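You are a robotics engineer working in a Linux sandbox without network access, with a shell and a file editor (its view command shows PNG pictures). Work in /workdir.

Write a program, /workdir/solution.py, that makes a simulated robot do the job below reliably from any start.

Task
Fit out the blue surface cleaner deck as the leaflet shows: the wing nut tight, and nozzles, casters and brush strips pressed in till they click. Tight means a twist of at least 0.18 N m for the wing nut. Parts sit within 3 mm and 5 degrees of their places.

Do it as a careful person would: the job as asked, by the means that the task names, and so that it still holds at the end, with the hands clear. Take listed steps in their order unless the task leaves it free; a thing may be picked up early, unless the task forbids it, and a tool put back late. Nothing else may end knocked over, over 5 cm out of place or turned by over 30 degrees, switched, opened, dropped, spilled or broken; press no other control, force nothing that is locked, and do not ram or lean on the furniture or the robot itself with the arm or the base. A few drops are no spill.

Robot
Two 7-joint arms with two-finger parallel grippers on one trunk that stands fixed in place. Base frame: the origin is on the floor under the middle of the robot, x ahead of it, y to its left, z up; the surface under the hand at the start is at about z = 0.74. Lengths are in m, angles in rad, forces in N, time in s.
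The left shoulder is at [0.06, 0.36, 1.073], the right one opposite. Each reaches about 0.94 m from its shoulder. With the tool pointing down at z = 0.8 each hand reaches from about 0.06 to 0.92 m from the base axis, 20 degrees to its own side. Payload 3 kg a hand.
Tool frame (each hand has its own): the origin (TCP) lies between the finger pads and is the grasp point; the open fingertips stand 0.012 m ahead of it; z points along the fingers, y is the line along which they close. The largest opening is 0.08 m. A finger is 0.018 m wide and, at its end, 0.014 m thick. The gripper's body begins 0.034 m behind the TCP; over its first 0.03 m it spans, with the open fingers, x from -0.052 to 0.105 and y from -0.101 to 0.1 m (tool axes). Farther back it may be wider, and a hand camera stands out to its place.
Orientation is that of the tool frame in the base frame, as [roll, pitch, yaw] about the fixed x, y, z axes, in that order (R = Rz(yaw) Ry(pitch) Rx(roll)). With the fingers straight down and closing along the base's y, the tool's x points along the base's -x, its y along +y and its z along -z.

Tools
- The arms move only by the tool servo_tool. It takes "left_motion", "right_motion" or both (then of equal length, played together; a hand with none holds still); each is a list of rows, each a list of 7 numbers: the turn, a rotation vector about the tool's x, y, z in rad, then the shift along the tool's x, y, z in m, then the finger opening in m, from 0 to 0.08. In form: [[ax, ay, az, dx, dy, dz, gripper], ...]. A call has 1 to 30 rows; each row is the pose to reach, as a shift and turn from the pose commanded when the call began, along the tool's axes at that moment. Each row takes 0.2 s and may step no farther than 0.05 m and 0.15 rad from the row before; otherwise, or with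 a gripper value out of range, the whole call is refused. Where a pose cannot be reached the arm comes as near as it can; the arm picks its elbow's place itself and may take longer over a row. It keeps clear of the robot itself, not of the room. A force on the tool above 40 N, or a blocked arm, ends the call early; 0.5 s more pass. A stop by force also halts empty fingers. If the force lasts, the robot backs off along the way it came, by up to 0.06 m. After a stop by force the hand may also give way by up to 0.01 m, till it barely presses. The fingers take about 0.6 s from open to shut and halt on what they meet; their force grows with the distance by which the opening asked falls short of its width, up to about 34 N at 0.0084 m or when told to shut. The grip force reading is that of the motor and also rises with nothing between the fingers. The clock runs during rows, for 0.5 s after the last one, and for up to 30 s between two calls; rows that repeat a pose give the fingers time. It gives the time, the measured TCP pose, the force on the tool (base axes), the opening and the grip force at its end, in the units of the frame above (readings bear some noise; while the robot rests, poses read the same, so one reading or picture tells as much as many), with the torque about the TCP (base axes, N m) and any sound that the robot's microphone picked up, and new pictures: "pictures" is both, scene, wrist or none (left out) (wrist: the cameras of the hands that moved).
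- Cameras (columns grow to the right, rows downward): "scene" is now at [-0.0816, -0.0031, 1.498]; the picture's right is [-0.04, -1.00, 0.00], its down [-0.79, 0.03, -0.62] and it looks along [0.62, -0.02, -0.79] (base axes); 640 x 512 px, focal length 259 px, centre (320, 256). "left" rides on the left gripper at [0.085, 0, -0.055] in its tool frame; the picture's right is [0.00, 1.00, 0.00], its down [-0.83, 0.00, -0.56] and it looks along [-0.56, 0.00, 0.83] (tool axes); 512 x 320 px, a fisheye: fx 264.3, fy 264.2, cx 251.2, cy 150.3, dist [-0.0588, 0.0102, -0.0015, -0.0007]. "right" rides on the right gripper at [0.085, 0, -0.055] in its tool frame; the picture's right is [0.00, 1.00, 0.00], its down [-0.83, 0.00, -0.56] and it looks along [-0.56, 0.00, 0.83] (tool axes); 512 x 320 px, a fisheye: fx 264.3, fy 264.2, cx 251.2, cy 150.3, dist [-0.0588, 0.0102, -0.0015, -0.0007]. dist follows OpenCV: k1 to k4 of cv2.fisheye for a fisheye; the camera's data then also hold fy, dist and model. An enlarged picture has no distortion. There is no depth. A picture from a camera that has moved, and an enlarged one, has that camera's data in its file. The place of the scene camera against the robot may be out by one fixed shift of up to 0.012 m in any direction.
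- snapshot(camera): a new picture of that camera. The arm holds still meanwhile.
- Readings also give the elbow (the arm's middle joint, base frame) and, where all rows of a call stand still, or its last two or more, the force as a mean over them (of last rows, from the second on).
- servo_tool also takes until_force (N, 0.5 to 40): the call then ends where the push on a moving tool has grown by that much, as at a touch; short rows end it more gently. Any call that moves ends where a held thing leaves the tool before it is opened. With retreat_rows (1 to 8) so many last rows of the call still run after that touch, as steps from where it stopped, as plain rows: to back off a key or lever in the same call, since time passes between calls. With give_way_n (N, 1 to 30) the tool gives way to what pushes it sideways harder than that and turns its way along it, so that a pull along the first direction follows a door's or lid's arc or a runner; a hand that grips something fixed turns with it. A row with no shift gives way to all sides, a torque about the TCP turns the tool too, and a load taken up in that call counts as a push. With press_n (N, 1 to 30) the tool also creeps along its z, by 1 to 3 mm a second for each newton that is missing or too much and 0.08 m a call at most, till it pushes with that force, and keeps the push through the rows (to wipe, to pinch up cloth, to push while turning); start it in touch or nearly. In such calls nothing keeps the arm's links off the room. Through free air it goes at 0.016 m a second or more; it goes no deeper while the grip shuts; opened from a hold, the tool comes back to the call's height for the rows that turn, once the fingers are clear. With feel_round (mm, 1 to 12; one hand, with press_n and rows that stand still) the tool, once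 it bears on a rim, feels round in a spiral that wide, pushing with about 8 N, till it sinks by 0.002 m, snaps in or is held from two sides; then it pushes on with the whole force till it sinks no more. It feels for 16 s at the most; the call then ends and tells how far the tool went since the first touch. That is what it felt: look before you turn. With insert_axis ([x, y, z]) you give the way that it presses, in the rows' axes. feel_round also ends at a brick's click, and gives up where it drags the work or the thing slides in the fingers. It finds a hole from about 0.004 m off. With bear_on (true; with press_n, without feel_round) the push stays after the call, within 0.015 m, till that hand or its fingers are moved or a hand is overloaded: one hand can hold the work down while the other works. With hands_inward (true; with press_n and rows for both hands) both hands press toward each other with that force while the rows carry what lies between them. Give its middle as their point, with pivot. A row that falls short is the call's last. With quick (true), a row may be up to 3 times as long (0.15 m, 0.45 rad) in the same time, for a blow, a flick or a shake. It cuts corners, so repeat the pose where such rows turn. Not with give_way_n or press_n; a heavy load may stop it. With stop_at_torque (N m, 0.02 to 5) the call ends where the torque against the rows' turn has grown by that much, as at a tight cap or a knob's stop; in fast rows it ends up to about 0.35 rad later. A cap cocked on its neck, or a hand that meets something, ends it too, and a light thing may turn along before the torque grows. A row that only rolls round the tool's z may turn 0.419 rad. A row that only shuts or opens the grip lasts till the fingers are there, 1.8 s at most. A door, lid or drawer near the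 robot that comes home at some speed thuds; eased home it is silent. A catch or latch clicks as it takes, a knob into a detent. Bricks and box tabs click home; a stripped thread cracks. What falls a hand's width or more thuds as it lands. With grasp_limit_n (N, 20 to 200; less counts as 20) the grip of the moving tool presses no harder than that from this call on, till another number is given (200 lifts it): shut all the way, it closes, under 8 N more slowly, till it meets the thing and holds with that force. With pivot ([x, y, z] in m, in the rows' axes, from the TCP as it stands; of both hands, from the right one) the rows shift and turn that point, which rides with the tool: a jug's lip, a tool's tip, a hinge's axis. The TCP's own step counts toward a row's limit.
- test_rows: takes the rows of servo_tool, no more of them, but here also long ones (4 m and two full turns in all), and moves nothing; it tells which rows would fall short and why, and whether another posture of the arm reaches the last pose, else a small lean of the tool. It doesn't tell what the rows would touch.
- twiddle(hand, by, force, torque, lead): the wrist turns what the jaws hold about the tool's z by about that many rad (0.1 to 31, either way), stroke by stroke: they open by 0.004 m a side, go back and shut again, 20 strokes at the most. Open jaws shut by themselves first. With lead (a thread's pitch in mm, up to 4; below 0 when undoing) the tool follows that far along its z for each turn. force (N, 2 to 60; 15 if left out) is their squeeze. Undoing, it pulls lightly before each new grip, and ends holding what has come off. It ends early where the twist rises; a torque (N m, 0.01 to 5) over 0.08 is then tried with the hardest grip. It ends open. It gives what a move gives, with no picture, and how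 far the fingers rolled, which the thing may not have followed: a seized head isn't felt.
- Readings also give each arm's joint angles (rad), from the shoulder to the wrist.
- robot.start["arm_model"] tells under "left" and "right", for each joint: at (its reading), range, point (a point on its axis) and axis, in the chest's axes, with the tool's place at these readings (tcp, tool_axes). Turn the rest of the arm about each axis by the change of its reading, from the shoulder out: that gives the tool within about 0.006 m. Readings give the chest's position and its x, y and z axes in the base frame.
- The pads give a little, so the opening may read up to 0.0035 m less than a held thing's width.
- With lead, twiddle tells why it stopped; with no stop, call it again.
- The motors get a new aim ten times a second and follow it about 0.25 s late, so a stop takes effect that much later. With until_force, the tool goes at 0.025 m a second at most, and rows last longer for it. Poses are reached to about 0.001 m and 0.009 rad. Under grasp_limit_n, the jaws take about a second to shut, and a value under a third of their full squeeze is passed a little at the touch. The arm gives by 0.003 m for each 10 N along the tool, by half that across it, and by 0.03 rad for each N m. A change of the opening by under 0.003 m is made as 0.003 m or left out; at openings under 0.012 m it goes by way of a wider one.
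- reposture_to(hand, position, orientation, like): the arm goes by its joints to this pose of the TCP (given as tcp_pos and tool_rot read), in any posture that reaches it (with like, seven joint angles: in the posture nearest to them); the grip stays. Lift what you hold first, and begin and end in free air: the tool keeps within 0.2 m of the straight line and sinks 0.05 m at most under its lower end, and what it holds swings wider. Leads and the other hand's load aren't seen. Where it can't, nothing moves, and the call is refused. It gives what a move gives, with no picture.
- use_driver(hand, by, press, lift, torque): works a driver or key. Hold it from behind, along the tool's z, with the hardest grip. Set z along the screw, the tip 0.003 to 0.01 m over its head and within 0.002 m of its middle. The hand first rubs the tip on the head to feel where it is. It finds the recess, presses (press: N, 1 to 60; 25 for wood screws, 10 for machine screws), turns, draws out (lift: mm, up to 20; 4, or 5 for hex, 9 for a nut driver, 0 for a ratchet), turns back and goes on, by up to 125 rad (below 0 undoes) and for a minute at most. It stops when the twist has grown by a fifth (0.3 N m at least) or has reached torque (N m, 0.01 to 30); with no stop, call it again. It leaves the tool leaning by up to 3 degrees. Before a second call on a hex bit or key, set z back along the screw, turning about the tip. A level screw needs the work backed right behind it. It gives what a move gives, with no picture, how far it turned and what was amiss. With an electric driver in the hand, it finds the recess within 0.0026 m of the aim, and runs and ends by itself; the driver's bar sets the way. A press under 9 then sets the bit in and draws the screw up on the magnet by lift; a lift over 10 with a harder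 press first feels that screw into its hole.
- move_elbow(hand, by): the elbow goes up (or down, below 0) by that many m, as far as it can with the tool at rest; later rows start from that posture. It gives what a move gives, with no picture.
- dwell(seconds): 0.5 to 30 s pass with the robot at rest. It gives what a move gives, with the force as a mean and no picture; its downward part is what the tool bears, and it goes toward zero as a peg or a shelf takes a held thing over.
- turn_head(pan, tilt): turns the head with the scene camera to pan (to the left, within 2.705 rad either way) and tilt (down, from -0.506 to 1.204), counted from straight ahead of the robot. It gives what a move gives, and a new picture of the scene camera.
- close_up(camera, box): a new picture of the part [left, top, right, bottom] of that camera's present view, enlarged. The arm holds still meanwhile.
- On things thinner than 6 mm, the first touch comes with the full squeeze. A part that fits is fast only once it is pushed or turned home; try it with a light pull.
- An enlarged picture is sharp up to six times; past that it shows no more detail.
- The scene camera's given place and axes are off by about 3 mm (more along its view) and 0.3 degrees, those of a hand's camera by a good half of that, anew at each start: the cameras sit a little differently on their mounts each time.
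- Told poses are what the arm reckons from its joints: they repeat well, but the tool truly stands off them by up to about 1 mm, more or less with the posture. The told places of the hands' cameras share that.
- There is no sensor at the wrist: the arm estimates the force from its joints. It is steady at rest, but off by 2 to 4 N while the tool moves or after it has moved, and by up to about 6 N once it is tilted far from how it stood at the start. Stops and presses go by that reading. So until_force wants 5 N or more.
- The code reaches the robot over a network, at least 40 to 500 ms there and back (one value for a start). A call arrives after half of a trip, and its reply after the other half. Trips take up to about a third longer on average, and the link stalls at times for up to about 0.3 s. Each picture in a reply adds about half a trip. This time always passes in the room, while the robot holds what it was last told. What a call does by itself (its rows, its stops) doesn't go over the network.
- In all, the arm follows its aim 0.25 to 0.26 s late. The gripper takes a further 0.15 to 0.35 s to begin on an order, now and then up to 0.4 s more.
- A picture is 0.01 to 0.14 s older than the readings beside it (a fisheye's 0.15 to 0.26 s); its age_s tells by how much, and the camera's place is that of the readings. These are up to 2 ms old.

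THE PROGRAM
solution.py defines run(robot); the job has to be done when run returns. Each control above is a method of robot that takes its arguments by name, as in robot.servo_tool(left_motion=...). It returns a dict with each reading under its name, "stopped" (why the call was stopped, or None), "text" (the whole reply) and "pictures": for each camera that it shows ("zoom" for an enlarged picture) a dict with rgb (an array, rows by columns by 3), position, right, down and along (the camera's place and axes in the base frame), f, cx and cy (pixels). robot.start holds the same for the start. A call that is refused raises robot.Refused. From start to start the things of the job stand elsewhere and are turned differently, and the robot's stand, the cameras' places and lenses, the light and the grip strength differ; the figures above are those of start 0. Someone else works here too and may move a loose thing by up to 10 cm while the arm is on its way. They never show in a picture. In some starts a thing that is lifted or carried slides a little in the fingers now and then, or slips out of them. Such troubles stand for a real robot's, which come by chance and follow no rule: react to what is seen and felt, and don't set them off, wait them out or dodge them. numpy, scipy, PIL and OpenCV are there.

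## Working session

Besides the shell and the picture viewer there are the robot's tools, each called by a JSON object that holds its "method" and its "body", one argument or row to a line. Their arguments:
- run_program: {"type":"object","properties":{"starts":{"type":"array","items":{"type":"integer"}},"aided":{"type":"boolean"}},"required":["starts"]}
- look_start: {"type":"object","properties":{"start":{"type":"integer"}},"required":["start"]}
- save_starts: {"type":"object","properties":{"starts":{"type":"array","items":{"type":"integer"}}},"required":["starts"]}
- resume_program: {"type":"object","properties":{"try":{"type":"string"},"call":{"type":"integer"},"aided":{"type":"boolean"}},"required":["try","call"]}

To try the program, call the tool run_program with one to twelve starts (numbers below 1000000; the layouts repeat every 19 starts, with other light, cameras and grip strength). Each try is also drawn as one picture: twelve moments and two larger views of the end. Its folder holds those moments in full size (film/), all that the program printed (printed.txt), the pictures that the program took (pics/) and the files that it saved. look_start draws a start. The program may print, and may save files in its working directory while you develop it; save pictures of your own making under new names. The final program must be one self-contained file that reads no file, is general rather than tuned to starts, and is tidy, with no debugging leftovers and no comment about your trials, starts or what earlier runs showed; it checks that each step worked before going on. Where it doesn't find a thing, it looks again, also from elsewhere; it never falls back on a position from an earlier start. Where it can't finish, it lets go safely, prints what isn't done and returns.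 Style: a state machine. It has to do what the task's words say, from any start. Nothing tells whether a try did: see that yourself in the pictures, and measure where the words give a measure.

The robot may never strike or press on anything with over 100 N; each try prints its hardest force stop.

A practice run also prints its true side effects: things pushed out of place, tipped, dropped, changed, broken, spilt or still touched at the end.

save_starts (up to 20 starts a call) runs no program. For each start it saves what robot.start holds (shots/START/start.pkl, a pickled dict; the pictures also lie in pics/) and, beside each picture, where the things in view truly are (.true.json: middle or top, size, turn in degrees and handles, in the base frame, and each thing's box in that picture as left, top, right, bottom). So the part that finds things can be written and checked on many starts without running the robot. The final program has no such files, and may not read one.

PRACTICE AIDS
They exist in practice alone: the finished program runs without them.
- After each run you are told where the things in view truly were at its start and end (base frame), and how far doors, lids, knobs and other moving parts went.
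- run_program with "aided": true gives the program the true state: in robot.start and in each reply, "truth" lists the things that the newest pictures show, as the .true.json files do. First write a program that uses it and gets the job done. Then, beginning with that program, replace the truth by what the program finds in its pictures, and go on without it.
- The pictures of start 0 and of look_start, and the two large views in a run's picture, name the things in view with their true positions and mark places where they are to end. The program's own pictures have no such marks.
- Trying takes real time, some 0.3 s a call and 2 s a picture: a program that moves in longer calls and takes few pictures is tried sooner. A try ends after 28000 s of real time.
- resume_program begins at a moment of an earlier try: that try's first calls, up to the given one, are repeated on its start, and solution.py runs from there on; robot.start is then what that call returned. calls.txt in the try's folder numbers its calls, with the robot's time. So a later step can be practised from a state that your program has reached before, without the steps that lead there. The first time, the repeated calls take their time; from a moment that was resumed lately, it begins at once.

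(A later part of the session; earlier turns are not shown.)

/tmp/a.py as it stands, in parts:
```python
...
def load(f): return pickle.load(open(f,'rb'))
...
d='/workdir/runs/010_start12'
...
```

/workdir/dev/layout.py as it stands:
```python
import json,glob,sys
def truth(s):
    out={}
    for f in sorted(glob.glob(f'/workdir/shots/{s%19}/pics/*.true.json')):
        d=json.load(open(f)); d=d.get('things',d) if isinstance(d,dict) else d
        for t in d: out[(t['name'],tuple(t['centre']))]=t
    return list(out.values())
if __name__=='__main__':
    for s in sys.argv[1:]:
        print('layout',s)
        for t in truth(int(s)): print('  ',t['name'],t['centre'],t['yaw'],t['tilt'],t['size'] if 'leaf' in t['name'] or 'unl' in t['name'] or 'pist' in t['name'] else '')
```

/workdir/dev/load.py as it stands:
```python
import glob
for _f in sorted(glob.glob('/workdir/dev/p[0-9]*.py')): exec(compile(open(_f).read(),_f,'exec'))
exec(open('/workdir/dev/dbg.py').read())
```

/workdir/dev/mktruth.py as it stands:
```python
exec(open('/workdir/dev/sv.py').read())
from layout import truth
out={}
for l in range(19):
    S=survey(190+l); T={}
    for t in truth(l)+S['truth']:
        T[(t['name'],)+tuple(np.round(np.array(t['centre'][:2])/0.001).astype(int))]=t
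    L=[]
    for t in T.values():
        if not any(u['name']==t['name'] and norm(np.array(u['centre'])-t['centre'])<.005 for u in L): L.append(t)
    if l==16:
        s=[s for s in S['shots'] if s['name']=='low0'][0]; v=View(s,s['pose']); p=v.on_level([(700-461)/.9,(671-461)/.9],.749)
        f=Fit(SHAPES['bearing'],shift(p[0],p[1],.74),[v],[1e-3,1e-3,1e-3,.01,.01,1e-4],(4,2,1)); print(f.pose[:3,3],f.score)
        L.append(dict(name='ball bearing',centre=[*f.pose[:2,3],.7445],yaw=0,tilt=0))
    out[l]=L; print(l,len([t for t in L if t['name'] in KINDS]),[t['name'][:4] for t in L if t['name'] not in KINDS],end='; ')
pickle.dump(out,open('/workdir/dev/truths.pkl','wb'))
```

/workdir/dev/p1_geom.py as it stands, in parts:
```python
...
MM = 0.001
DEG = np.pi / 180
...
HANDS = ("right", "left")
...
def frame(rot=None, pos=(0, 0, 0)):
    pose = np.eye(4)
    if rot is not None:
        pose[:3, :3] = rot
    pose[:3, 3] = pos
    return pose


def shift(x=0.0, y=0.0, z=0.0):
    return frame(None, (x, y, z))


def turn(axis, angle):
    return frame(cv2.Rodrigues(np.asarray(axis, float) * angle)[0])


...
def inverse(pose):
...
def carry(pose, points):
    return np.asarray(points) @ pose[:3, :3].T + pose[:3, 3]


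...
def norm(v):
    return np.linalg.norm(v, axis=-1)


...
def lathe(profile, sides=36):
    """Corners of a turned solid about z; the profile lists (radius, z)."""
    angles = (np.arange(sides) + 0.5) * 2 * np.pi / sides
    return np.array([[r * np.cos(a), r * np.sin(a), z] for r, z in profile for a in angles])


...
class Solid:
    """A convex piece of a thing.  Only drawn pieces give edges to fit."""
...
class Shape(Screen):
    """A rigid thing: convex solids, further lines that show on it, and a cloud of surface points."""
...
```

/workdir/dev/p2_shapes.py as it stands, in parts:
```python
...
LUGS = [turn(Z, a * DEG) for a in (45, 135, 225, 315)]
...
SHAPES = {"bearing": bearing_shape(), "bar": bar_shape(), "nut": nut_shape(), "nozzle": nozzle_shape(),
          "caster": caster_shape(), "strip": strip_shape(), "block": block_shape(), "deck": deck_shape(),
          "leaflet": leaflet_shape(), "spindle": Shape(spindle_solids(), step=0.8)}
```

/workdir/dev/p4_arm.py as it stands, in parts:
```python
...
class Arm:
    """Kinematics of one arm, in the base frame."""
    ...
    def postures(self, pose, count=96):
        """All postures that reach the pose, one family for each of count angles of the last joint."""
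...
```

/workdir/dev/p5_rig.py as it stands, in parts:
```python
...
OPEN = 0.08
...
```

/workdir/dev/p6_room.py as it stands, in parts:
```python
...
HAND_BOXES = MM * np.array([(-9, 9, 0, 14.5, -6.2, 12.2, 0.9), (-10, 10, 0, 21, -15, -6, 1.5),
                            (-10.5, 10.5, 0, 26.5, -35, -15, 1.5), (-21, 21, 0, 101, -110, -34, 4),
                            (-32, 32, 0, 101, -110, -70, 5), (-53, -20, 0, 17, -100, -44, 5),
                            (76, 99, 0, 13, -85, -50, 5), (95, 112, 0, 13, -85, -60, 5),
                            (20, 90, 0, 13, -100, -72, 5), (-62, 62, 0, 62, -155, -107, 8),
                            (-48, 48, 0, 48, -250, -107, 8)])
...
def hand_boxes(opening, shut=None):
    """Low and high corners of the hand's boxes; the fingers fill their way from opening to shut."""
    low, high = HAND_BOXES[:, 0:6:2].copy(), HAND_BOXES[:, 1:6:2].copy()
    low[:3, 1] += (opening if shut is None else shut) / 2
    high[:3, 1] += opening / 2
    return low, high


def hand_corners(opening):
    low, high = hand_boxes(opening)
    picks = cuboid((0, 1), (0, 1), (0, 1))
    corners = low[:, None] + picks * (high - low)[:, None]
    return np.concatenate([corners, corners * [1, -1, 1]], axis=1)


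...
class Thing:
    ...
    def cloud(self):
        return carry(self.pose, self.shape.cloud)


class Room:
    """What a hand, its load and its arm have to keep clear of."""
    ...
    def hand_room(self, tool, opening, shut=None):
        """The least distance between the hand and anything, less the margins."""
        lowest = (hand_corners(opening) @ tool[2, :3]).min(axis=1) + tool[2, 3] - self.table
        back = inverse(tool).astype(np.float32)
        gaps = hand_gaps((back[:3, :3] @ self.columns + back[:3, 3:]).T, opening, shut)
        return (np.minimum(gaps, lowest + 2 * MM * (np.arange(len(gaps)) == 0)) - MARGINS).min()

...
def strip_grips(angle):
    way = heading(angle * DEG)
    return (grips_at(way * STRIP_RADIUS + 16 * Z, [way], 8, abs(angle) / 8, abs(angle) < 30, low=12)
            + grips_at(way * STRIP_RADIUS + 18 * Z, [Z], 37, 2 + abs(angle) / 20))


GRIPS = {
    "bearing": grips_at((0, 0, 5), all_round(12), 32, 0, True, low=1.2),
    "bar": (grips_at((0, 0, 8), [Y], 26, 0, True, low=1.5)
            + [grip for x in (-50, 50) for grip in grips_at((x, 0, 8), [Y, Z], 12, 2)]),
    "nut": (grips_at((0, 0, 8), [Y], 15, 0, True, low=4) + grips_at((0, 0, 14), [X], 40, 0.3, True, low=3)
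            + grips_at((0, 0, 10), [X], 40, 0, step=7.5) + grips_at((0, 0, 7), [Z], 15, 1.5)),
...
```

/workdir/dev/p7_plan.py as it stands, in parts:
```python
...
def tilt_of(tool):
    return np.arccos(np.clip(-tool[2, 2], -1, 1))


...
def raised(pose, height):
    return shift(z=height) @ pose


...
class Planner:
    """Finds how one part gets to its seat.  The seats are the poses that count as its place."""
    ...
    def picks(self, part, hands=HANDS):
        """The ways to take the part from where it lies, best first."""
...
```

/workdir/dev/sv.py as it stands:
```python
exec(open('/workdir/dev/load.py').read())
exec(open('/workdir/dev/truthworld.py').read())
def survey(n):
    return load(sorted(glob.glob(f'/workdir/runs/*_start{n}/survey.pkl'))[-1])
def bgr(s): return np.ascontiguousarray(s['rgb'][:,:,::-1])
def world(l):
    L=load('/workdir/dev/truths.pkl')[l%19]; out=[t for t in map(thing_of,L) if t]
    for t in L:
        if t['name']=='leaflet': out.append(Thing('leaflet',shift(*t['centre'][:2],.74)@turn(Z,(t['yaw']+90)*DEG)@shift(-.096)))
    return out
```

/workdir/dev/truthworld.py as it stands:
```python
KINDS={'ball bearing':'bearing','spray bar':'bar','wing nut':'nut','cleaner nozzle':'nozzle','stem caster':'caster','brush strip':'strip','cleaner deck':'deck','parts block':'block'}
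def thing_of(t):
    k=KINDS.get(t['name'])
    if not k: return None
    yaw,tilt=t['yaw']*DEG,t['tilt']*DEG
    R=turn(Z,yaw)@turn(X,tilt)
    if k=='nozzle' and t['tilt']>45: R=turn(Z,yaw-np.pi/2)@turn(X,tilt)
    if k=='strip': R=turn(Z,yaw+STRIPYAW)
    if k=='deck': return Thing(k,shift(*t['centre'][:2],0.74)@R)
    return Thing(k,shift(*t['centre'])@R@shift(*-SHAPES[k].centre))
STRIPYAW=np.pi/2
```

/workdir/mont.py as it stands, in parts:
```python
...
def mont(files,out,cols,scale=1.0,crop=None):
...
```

View /workdir/v/a.png

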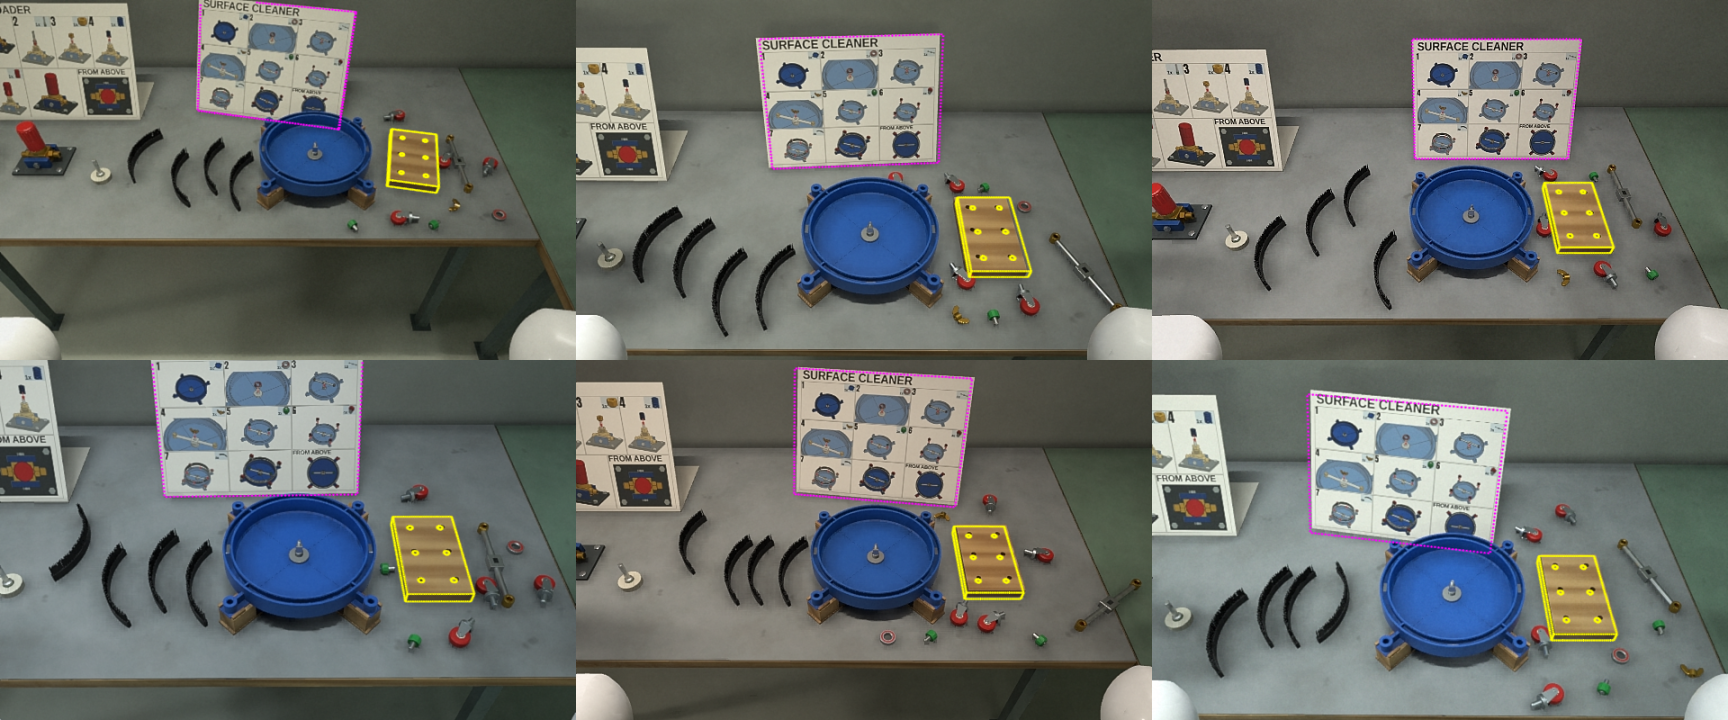

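```bash
cd /workdir; sed -i 's/    if l==16:/    if l==16 and 0:/' dev/mktruth.py; python dev/mktruth.py >/dev/null
cat > dev/feas2.py <<'EOF'
exec(open('/workdir/dev/sv.py').read())
SHAPES['piston']=Shape([Solid(lathe([(24,0),(24,14)])),Solid(lathe([(8.5,14),(8.5,64)]))])
def signed_gaps(local,opening,shut=None):
    local = local[(np.abs(local[:, 0] - 0.025) < 0.11) & (np.abs(local[:, 1]) < 0.125) & (local[:, 2] < 0.035)]
    if not len(local): return np.full(len(HAND_BOXES), 0.03)
    local = np.column_stack([local[:, 0], np.abs(local[:, 1]), local[:, 2]]).T.astype(np.float32)
    low, high = (corner.astype(np.float32)[..., None] for corner in hand_boxes(opening, shut))
    out = np.maximum(low - local, local - high); out[3:,1]=local[1]-high[3:,1]
    return (np.sqrt(np.sum(np.maximum(out,0)**2,axis=1))+np.minimum(out.max(axis=1),0)).min(axis=1)
hand_gaps=signed_gaps
def seats(D,kind,k=0):
    allround=[turn(Z,a*15*DEG) for a in range(24)]; two=[np.eye(4),turn(Z,np.pi)]
    if kind=='bearing': return [D@shift(z=.052)@t for t in allround],0.052
    if kind=='bar': return [D@shift(z=.061)@t for t in two],0.043
    if kind=='nut': return [D@shift(z=.077)@t for t in allround],0.03
    if kind=='nozzle': return [D@shift(.092*(-1)**k,0,.079)@t for t in allround],0.03
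    if kind=='caster': return [D@LUGS[k]@shift(.165,0,.066)@inverse(LUGS[k])],0.04
    if kind=='strip': return [D@turn(Z,k*np.pi/2)@shift(z=.069)],0.03
GRIPS['strip']+=[g for a in (-40,-30,-18,-6,6,18,30,40) for g in strip_grips(a)]
def rescue(arms,room,th,rng):
    part=th.pose; cloud=th.cloud(); support=cloud[:,2].min()
    near=Room(room.table,[room.cloud[norm((room.cloud-th.centre)[:,:2])<.26]])
    def make(grip,p):
        T=part@grip.pose; s=carry(part,grip.spot)
        if th.kind=='strip': s[2]=support+.026
        R=(turn(Z,p[0]*12*DEG)@T@turn(Y,p[1]*10*DEG)@turn(X,p[2]*8*DEG))[:3,:3]
        T=frame(R,s-R@(np.array([7.5*p[3],0,2.5+7.5*p[4]])*MM))
        tips=carry(T,hand_corners(grip.width+8*MM)[0])[:,2].min(); T=raised(T,max(support+1.2*MM-tips,0))
        L=carry(inverse(T),cloud); inside=L[(abs(L[:,0])<10*MM)&(L[:,2]<13*MM)&(L[:,2]>-35*MM),1]
        if not len(inside): return -1,T,0
        w=inside.max()-inside.min(); T=T@shift(y=(inside.max()+inside.min())/2); op=w+5*MM
        sp=carry(inverse(T),s); L=carry(inverse(T),cloud)
        if op>OPEN or w>grip.width+8*MM or abs(sp[0])>8*MM or sp[2]>10.5*MM: return -1,T,0
        return min(near.hand_room(T,op,grip.width),hand_gaps(L,op)[3:].min()-.002),T,op
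    seeds=[]
    for g in GRIPS[th.kind]:
        T=part@g.pose
        if tilt_of(T)<55*DEG and abs(T[2,1])<.15:
            r=max(make(g,np.array([0,0,0,a,.7]))[0] for a in (-.9,0,.9)); seeds.append((r,len(seeds),g))
    out=[]
    for r,_,g in sorted(seeds,reverse=True):
        T=part@g.pose
        if not any(len(arms[h].postures(T,32)) for h in HANDS): continue
        p=np.array([0,0,0,0,.7]); best=make(g,p)
        for sig in np.linspace(.8,.1,70):
            p2=np.clip(p+sig*rng.standard_normal(5)*(rng.random(5)<.6),-1,1); m=make(g,p2)
            if m[0]>best[0]: best,p=m,p2
        T=best[1]; hs=[h[0] for h in HANDS if len(arms[h].postures(T))]
        out.append((best[0] if hs else -1,round(tilt_of(T)/DEG),''.join(hs),(g.spot/MM).round().tolist(),round(g.width/MM),p.round(1).tolist()))
        if len(out)>=12: break
    return sorted(out,reverse=True)
if __name__=='__main__':
  for lay in map(int,sys.argv[1:]):
    start=load(f'/workdir/shots/{lay}/start.pkl'); arms={h:Arm(start,h) for h in HANDS}
    W=world(lay); D=[t for t in W if t.kind=='deck'][0].pose; W.append(Thing('piston',shift(*D[:3,3]+[-.035,.535,0]))); out=[]; t0=time.time()
    for kind in ('bearing','bar','nut','nozzle','caster','strip'):
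        todo=[t for t in W if t.kind==kind]
        for k in range(len(todo)):
            opts=[]
            for th in todo:
                room=Room(.74,[t.cloud() for t in W if t is not th]); P=Planner(arms,room,kind,*seats(D,kind,k)); picks=P.picks(th.pose)
                opts.append((len(picks),len(opts),th,room))
            n,_,th,room=max(opts)
            if not n:
                R=rescue(arms,room,th,np.random.default_rng(0)); d=(th.centre-D[:3,3])[:2]/MM
                print(lay,kind,k,'at',d.round(),'r %.0f'%norm(d),'room %.1f'%(R[0][0]/MM if R else -99),R[0][1:] if R else '',flush=True)
            todo.remove(th); th.pose=seats(D,kind,k)[0][0]
EOF
(python dev/feas2.py 0 1 2 3 4 5 6 7 8 > /tmp/f1.txt 2>&1 &  python dev/feas2.py 9 10 11 12 13 14 15 16 17 18 > /tmp/f2.txt 2>&1; wait); cat /tmp/f1.txt /tmp/f2.txt
```

```text
0 caster 2 at [  49. -181.] r 188 room 5.2 (14, 'r', [2.0, 0.0, 14.0], 65, [1.0, -0.1, 0.2, -1.0, 1.0])
0 caster 3 at [184. -98.] r 208 room 8.9 (14, 'r', [5.0, 0.0, 29.0], 36, [-0.9, -0.3, -0.1, -1.0, 0.9])
2 nozzle 1 at [-174.  -77.] r 190 room 7.5 (39, 'l', [0.0, 0.0, 1.0], 28, [-1.0, 0.9, -0.2, -1.0, 1.0])
2 strip 3 at [-73. 187.] r 201 room 11.6 (44, 'rl', [111.0, -64.0, 16.0], 8, [-1.0, -0.1, -1.0, -1.0, 1.0])
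3 strip 3 at [ -8. 181.] r 181 room -2.5 (55, 'rl', [117.0, -52.0, 16.0], 8, [-1.0, 0.9, -1.0, -1.0, 1.0])
4 strip 3 at [-54. 187.] r 195 room 12.6 (41, 'l', [117.0, -52.0, 16.0], 8, [-1.0, -0.4, -1.0, -0.7, 1.0])
5 strip 3 at [ 24. 178.] r 180 room -1.9 (55, 'l', [117.0, 52.0, 16.0], 8, [1.0, 1.0, 1.0, -1.0, 1.0])
6 caster 3 at [  25. -177.] r 179 room 3.1 (19, 'r', [5.0, 0.0, 29.0], 36, [-1.0, 0.4, -1.0, -1.0, 1.0])
6 strip 3 at [ 49. 181.] r 188 room 7.3 (50, 'l', [117.0, 52.0, 16.0], 8, [1.0, 0.5, 1.0, -1.0, 1.0])
7 caster 3 at [ -74. -184.] r 198 room 9.4 (23, 'rl', [2.0, 0.0, 14.0], 65, [-1.0, 0.8, 0.3, -0.4, 1.0])
8 bearing 0 at [ -38. -142.] r 147 room 1.0 (29, 'r', [0.0, 0.0, 5.0], 32, [0.7, -0.1, -0.2, -0.8, 1.0])
8 nut 0 at [-173.  -30.] r 176 room 5.5 (45, 'rl', [0.0, 0.0, 7.0], 15, [1.0, 0.0, -0.0, -1.0, 1.0])
8 strip 3 at [-30. 198.] r 200 room 10.6 (45, 'rl', [125.0, -27.0, 16.0], 8, [-1.0, -0.0, -1.0, -1.0, 1.0])
9 strip 3 at [ 44. 193.] r 198 room 12.4 (44, 'l', [117.0, 52.0, 16.0], 8, [1.0, -0.2, 1.0, -1.0, 1.0])
10 bearing 0 at [180.  -8.] r 180 room 3.3 (3, 'rl', [0.0, 0.0, 5.0], 32, [0.7, 0.3, -0.0, -0.9, 1.0])
10 caster 2 at [   6. -174.] r 174 room 11.3 (25, 'r', [2.0, 0.0, 14.0], 65, [1.0, 1.0, 0.3, -1.0, 1.0])
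10 caster 3 at [ 180. -206.] r 274 room 11.1 (9, 'r', [5.0, 0.0, 29.0], 36, [0.1, 1.0, 0.2, -1.0, 1.0])
11 caster 3 at [202. -41.] r 206 room 3.4 (5, 'r', [5.0, 0.0, 29.0], 36, [0.9, 0.1, -0.4, -0.4, 0.6])
12 bearing 0 at [-126.   50.] r 136 room 1.6 (47, 'rl', [0.0, 0.0, 5.0], 32, [0.0, 0.2, 0.0, -0.6, 0.9])
12 strip 3 at [  3. 187.] r 187 room 0.5 (55, 'l', [104.0, 75.0, 16.0], 8, [1.0, 1.0, 1.0, -0.8, 1.0])
13 nut 0 at [ 173. -100.] r 200 room 4.6 (16, 'r', [0.0, 0.0, 10.0], 40, [-0.7, 0.1, -0.2, -1.0, 1.0])
13 strip 3 at [-35. 185.] r 188 room 4.4 (55, 'rl', [111.0, -64.0, 16.0], 8, [-1.0, 0.9, -1.0, -1.0, 1.0])
14 caster 3 at [ 154. -238.] r 283 room 10.6 (2, 'r', [5.0, 0.0, 29.0], 36, [-0.1, 0.1, -0.2, 1.0, 1.0])
15 strip 3 at [ -6. 188.] r 188 room 4.1 (55, 'l', [98.0, -82.0, 16.0], 8, [-1.0, 1.0, -1.0, -1.0, 1.0])
16 bearing 0 at [139.  -5.] r 139 room -9.5 (6, 'r', [0.0, 0.0, 5.0], 32, [-0.3, 0.6, -0.0, 1.0, 0.9])
16 strip 3 at [ 37. 201.] r 204 room 13.6 (41, 'l', [127.0, 13.0, 16.0], 8, [1.0, -0.4, 1.0, -1.0, 1.0])
17 bearing 0 at [ -10. -104.] r 104 room -12.3 (54, 'r', [0.0, 0.0, 5.0], 32, [-0.1, 0.9, -0.1, -0.7, 1.0])
17 nozzle 1 at [ -68. -171.] r 184 room 3.5 (29, 'rl', [0.0, 0.0, 1.0], 28, [1.0, 0.2, 0.9, 1.0, 1.0])
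17 caster 3 at [179. -93.] r 202 room 9.6 (18, 'r', [2.0, 0.0, 14.0], 65, [-1.0, 0.3, 0.4, -0.8, 1.0])
17 strip 3 at [ 12. 200.] r 200 room 9.1 (48, 'rl', [104.0, -75.0, 16.0], 8, [-1.0, 0.2, -1.0, -1.0, 1.0])
18 strip 3 at [-16. 190.] r 191 room 3.7 (55, 'l', [98.0, 82.0, 16.0], 8, [1.0, 1.0, 1.0, -1.0, 1.0])
```

```bash
cd /workdir; cat > dev/col.py <<'EOF'
exec(open('/workdir/dev/sv.py').read())
from collections import defaultdict
st=defaultdict(list); crops=defaultdict(list)
for n in range(190,209):
    S=survey(n); W=world(n); deck=[t for t in W if t.kind=='deck'][0]
    for s in S['shots']:
        if s['name'].startswith('zoom') and 'pist' not in s['name']:
            crops[s['name']].append(cv2.resize(bgr(s)[96:416,96:416] if 'bar' not in s['name'] else bgr(s),(120,120),interpolation=cv2.INTER_AREA))
ims=[]
for k in ('zoom ball bearing','zoom wing nut','zoom spray bar','zoom cleaner nozzle','zoom stem caster'):
    c=crops[k]; c=c[::max(1,len(c)//16)][:16]; ims+=c+[c[0]*0]*(16-len(c))
mont(ims,'v/a.png',16)
EOF
python dev/col.py
```

```text
(no output)
```

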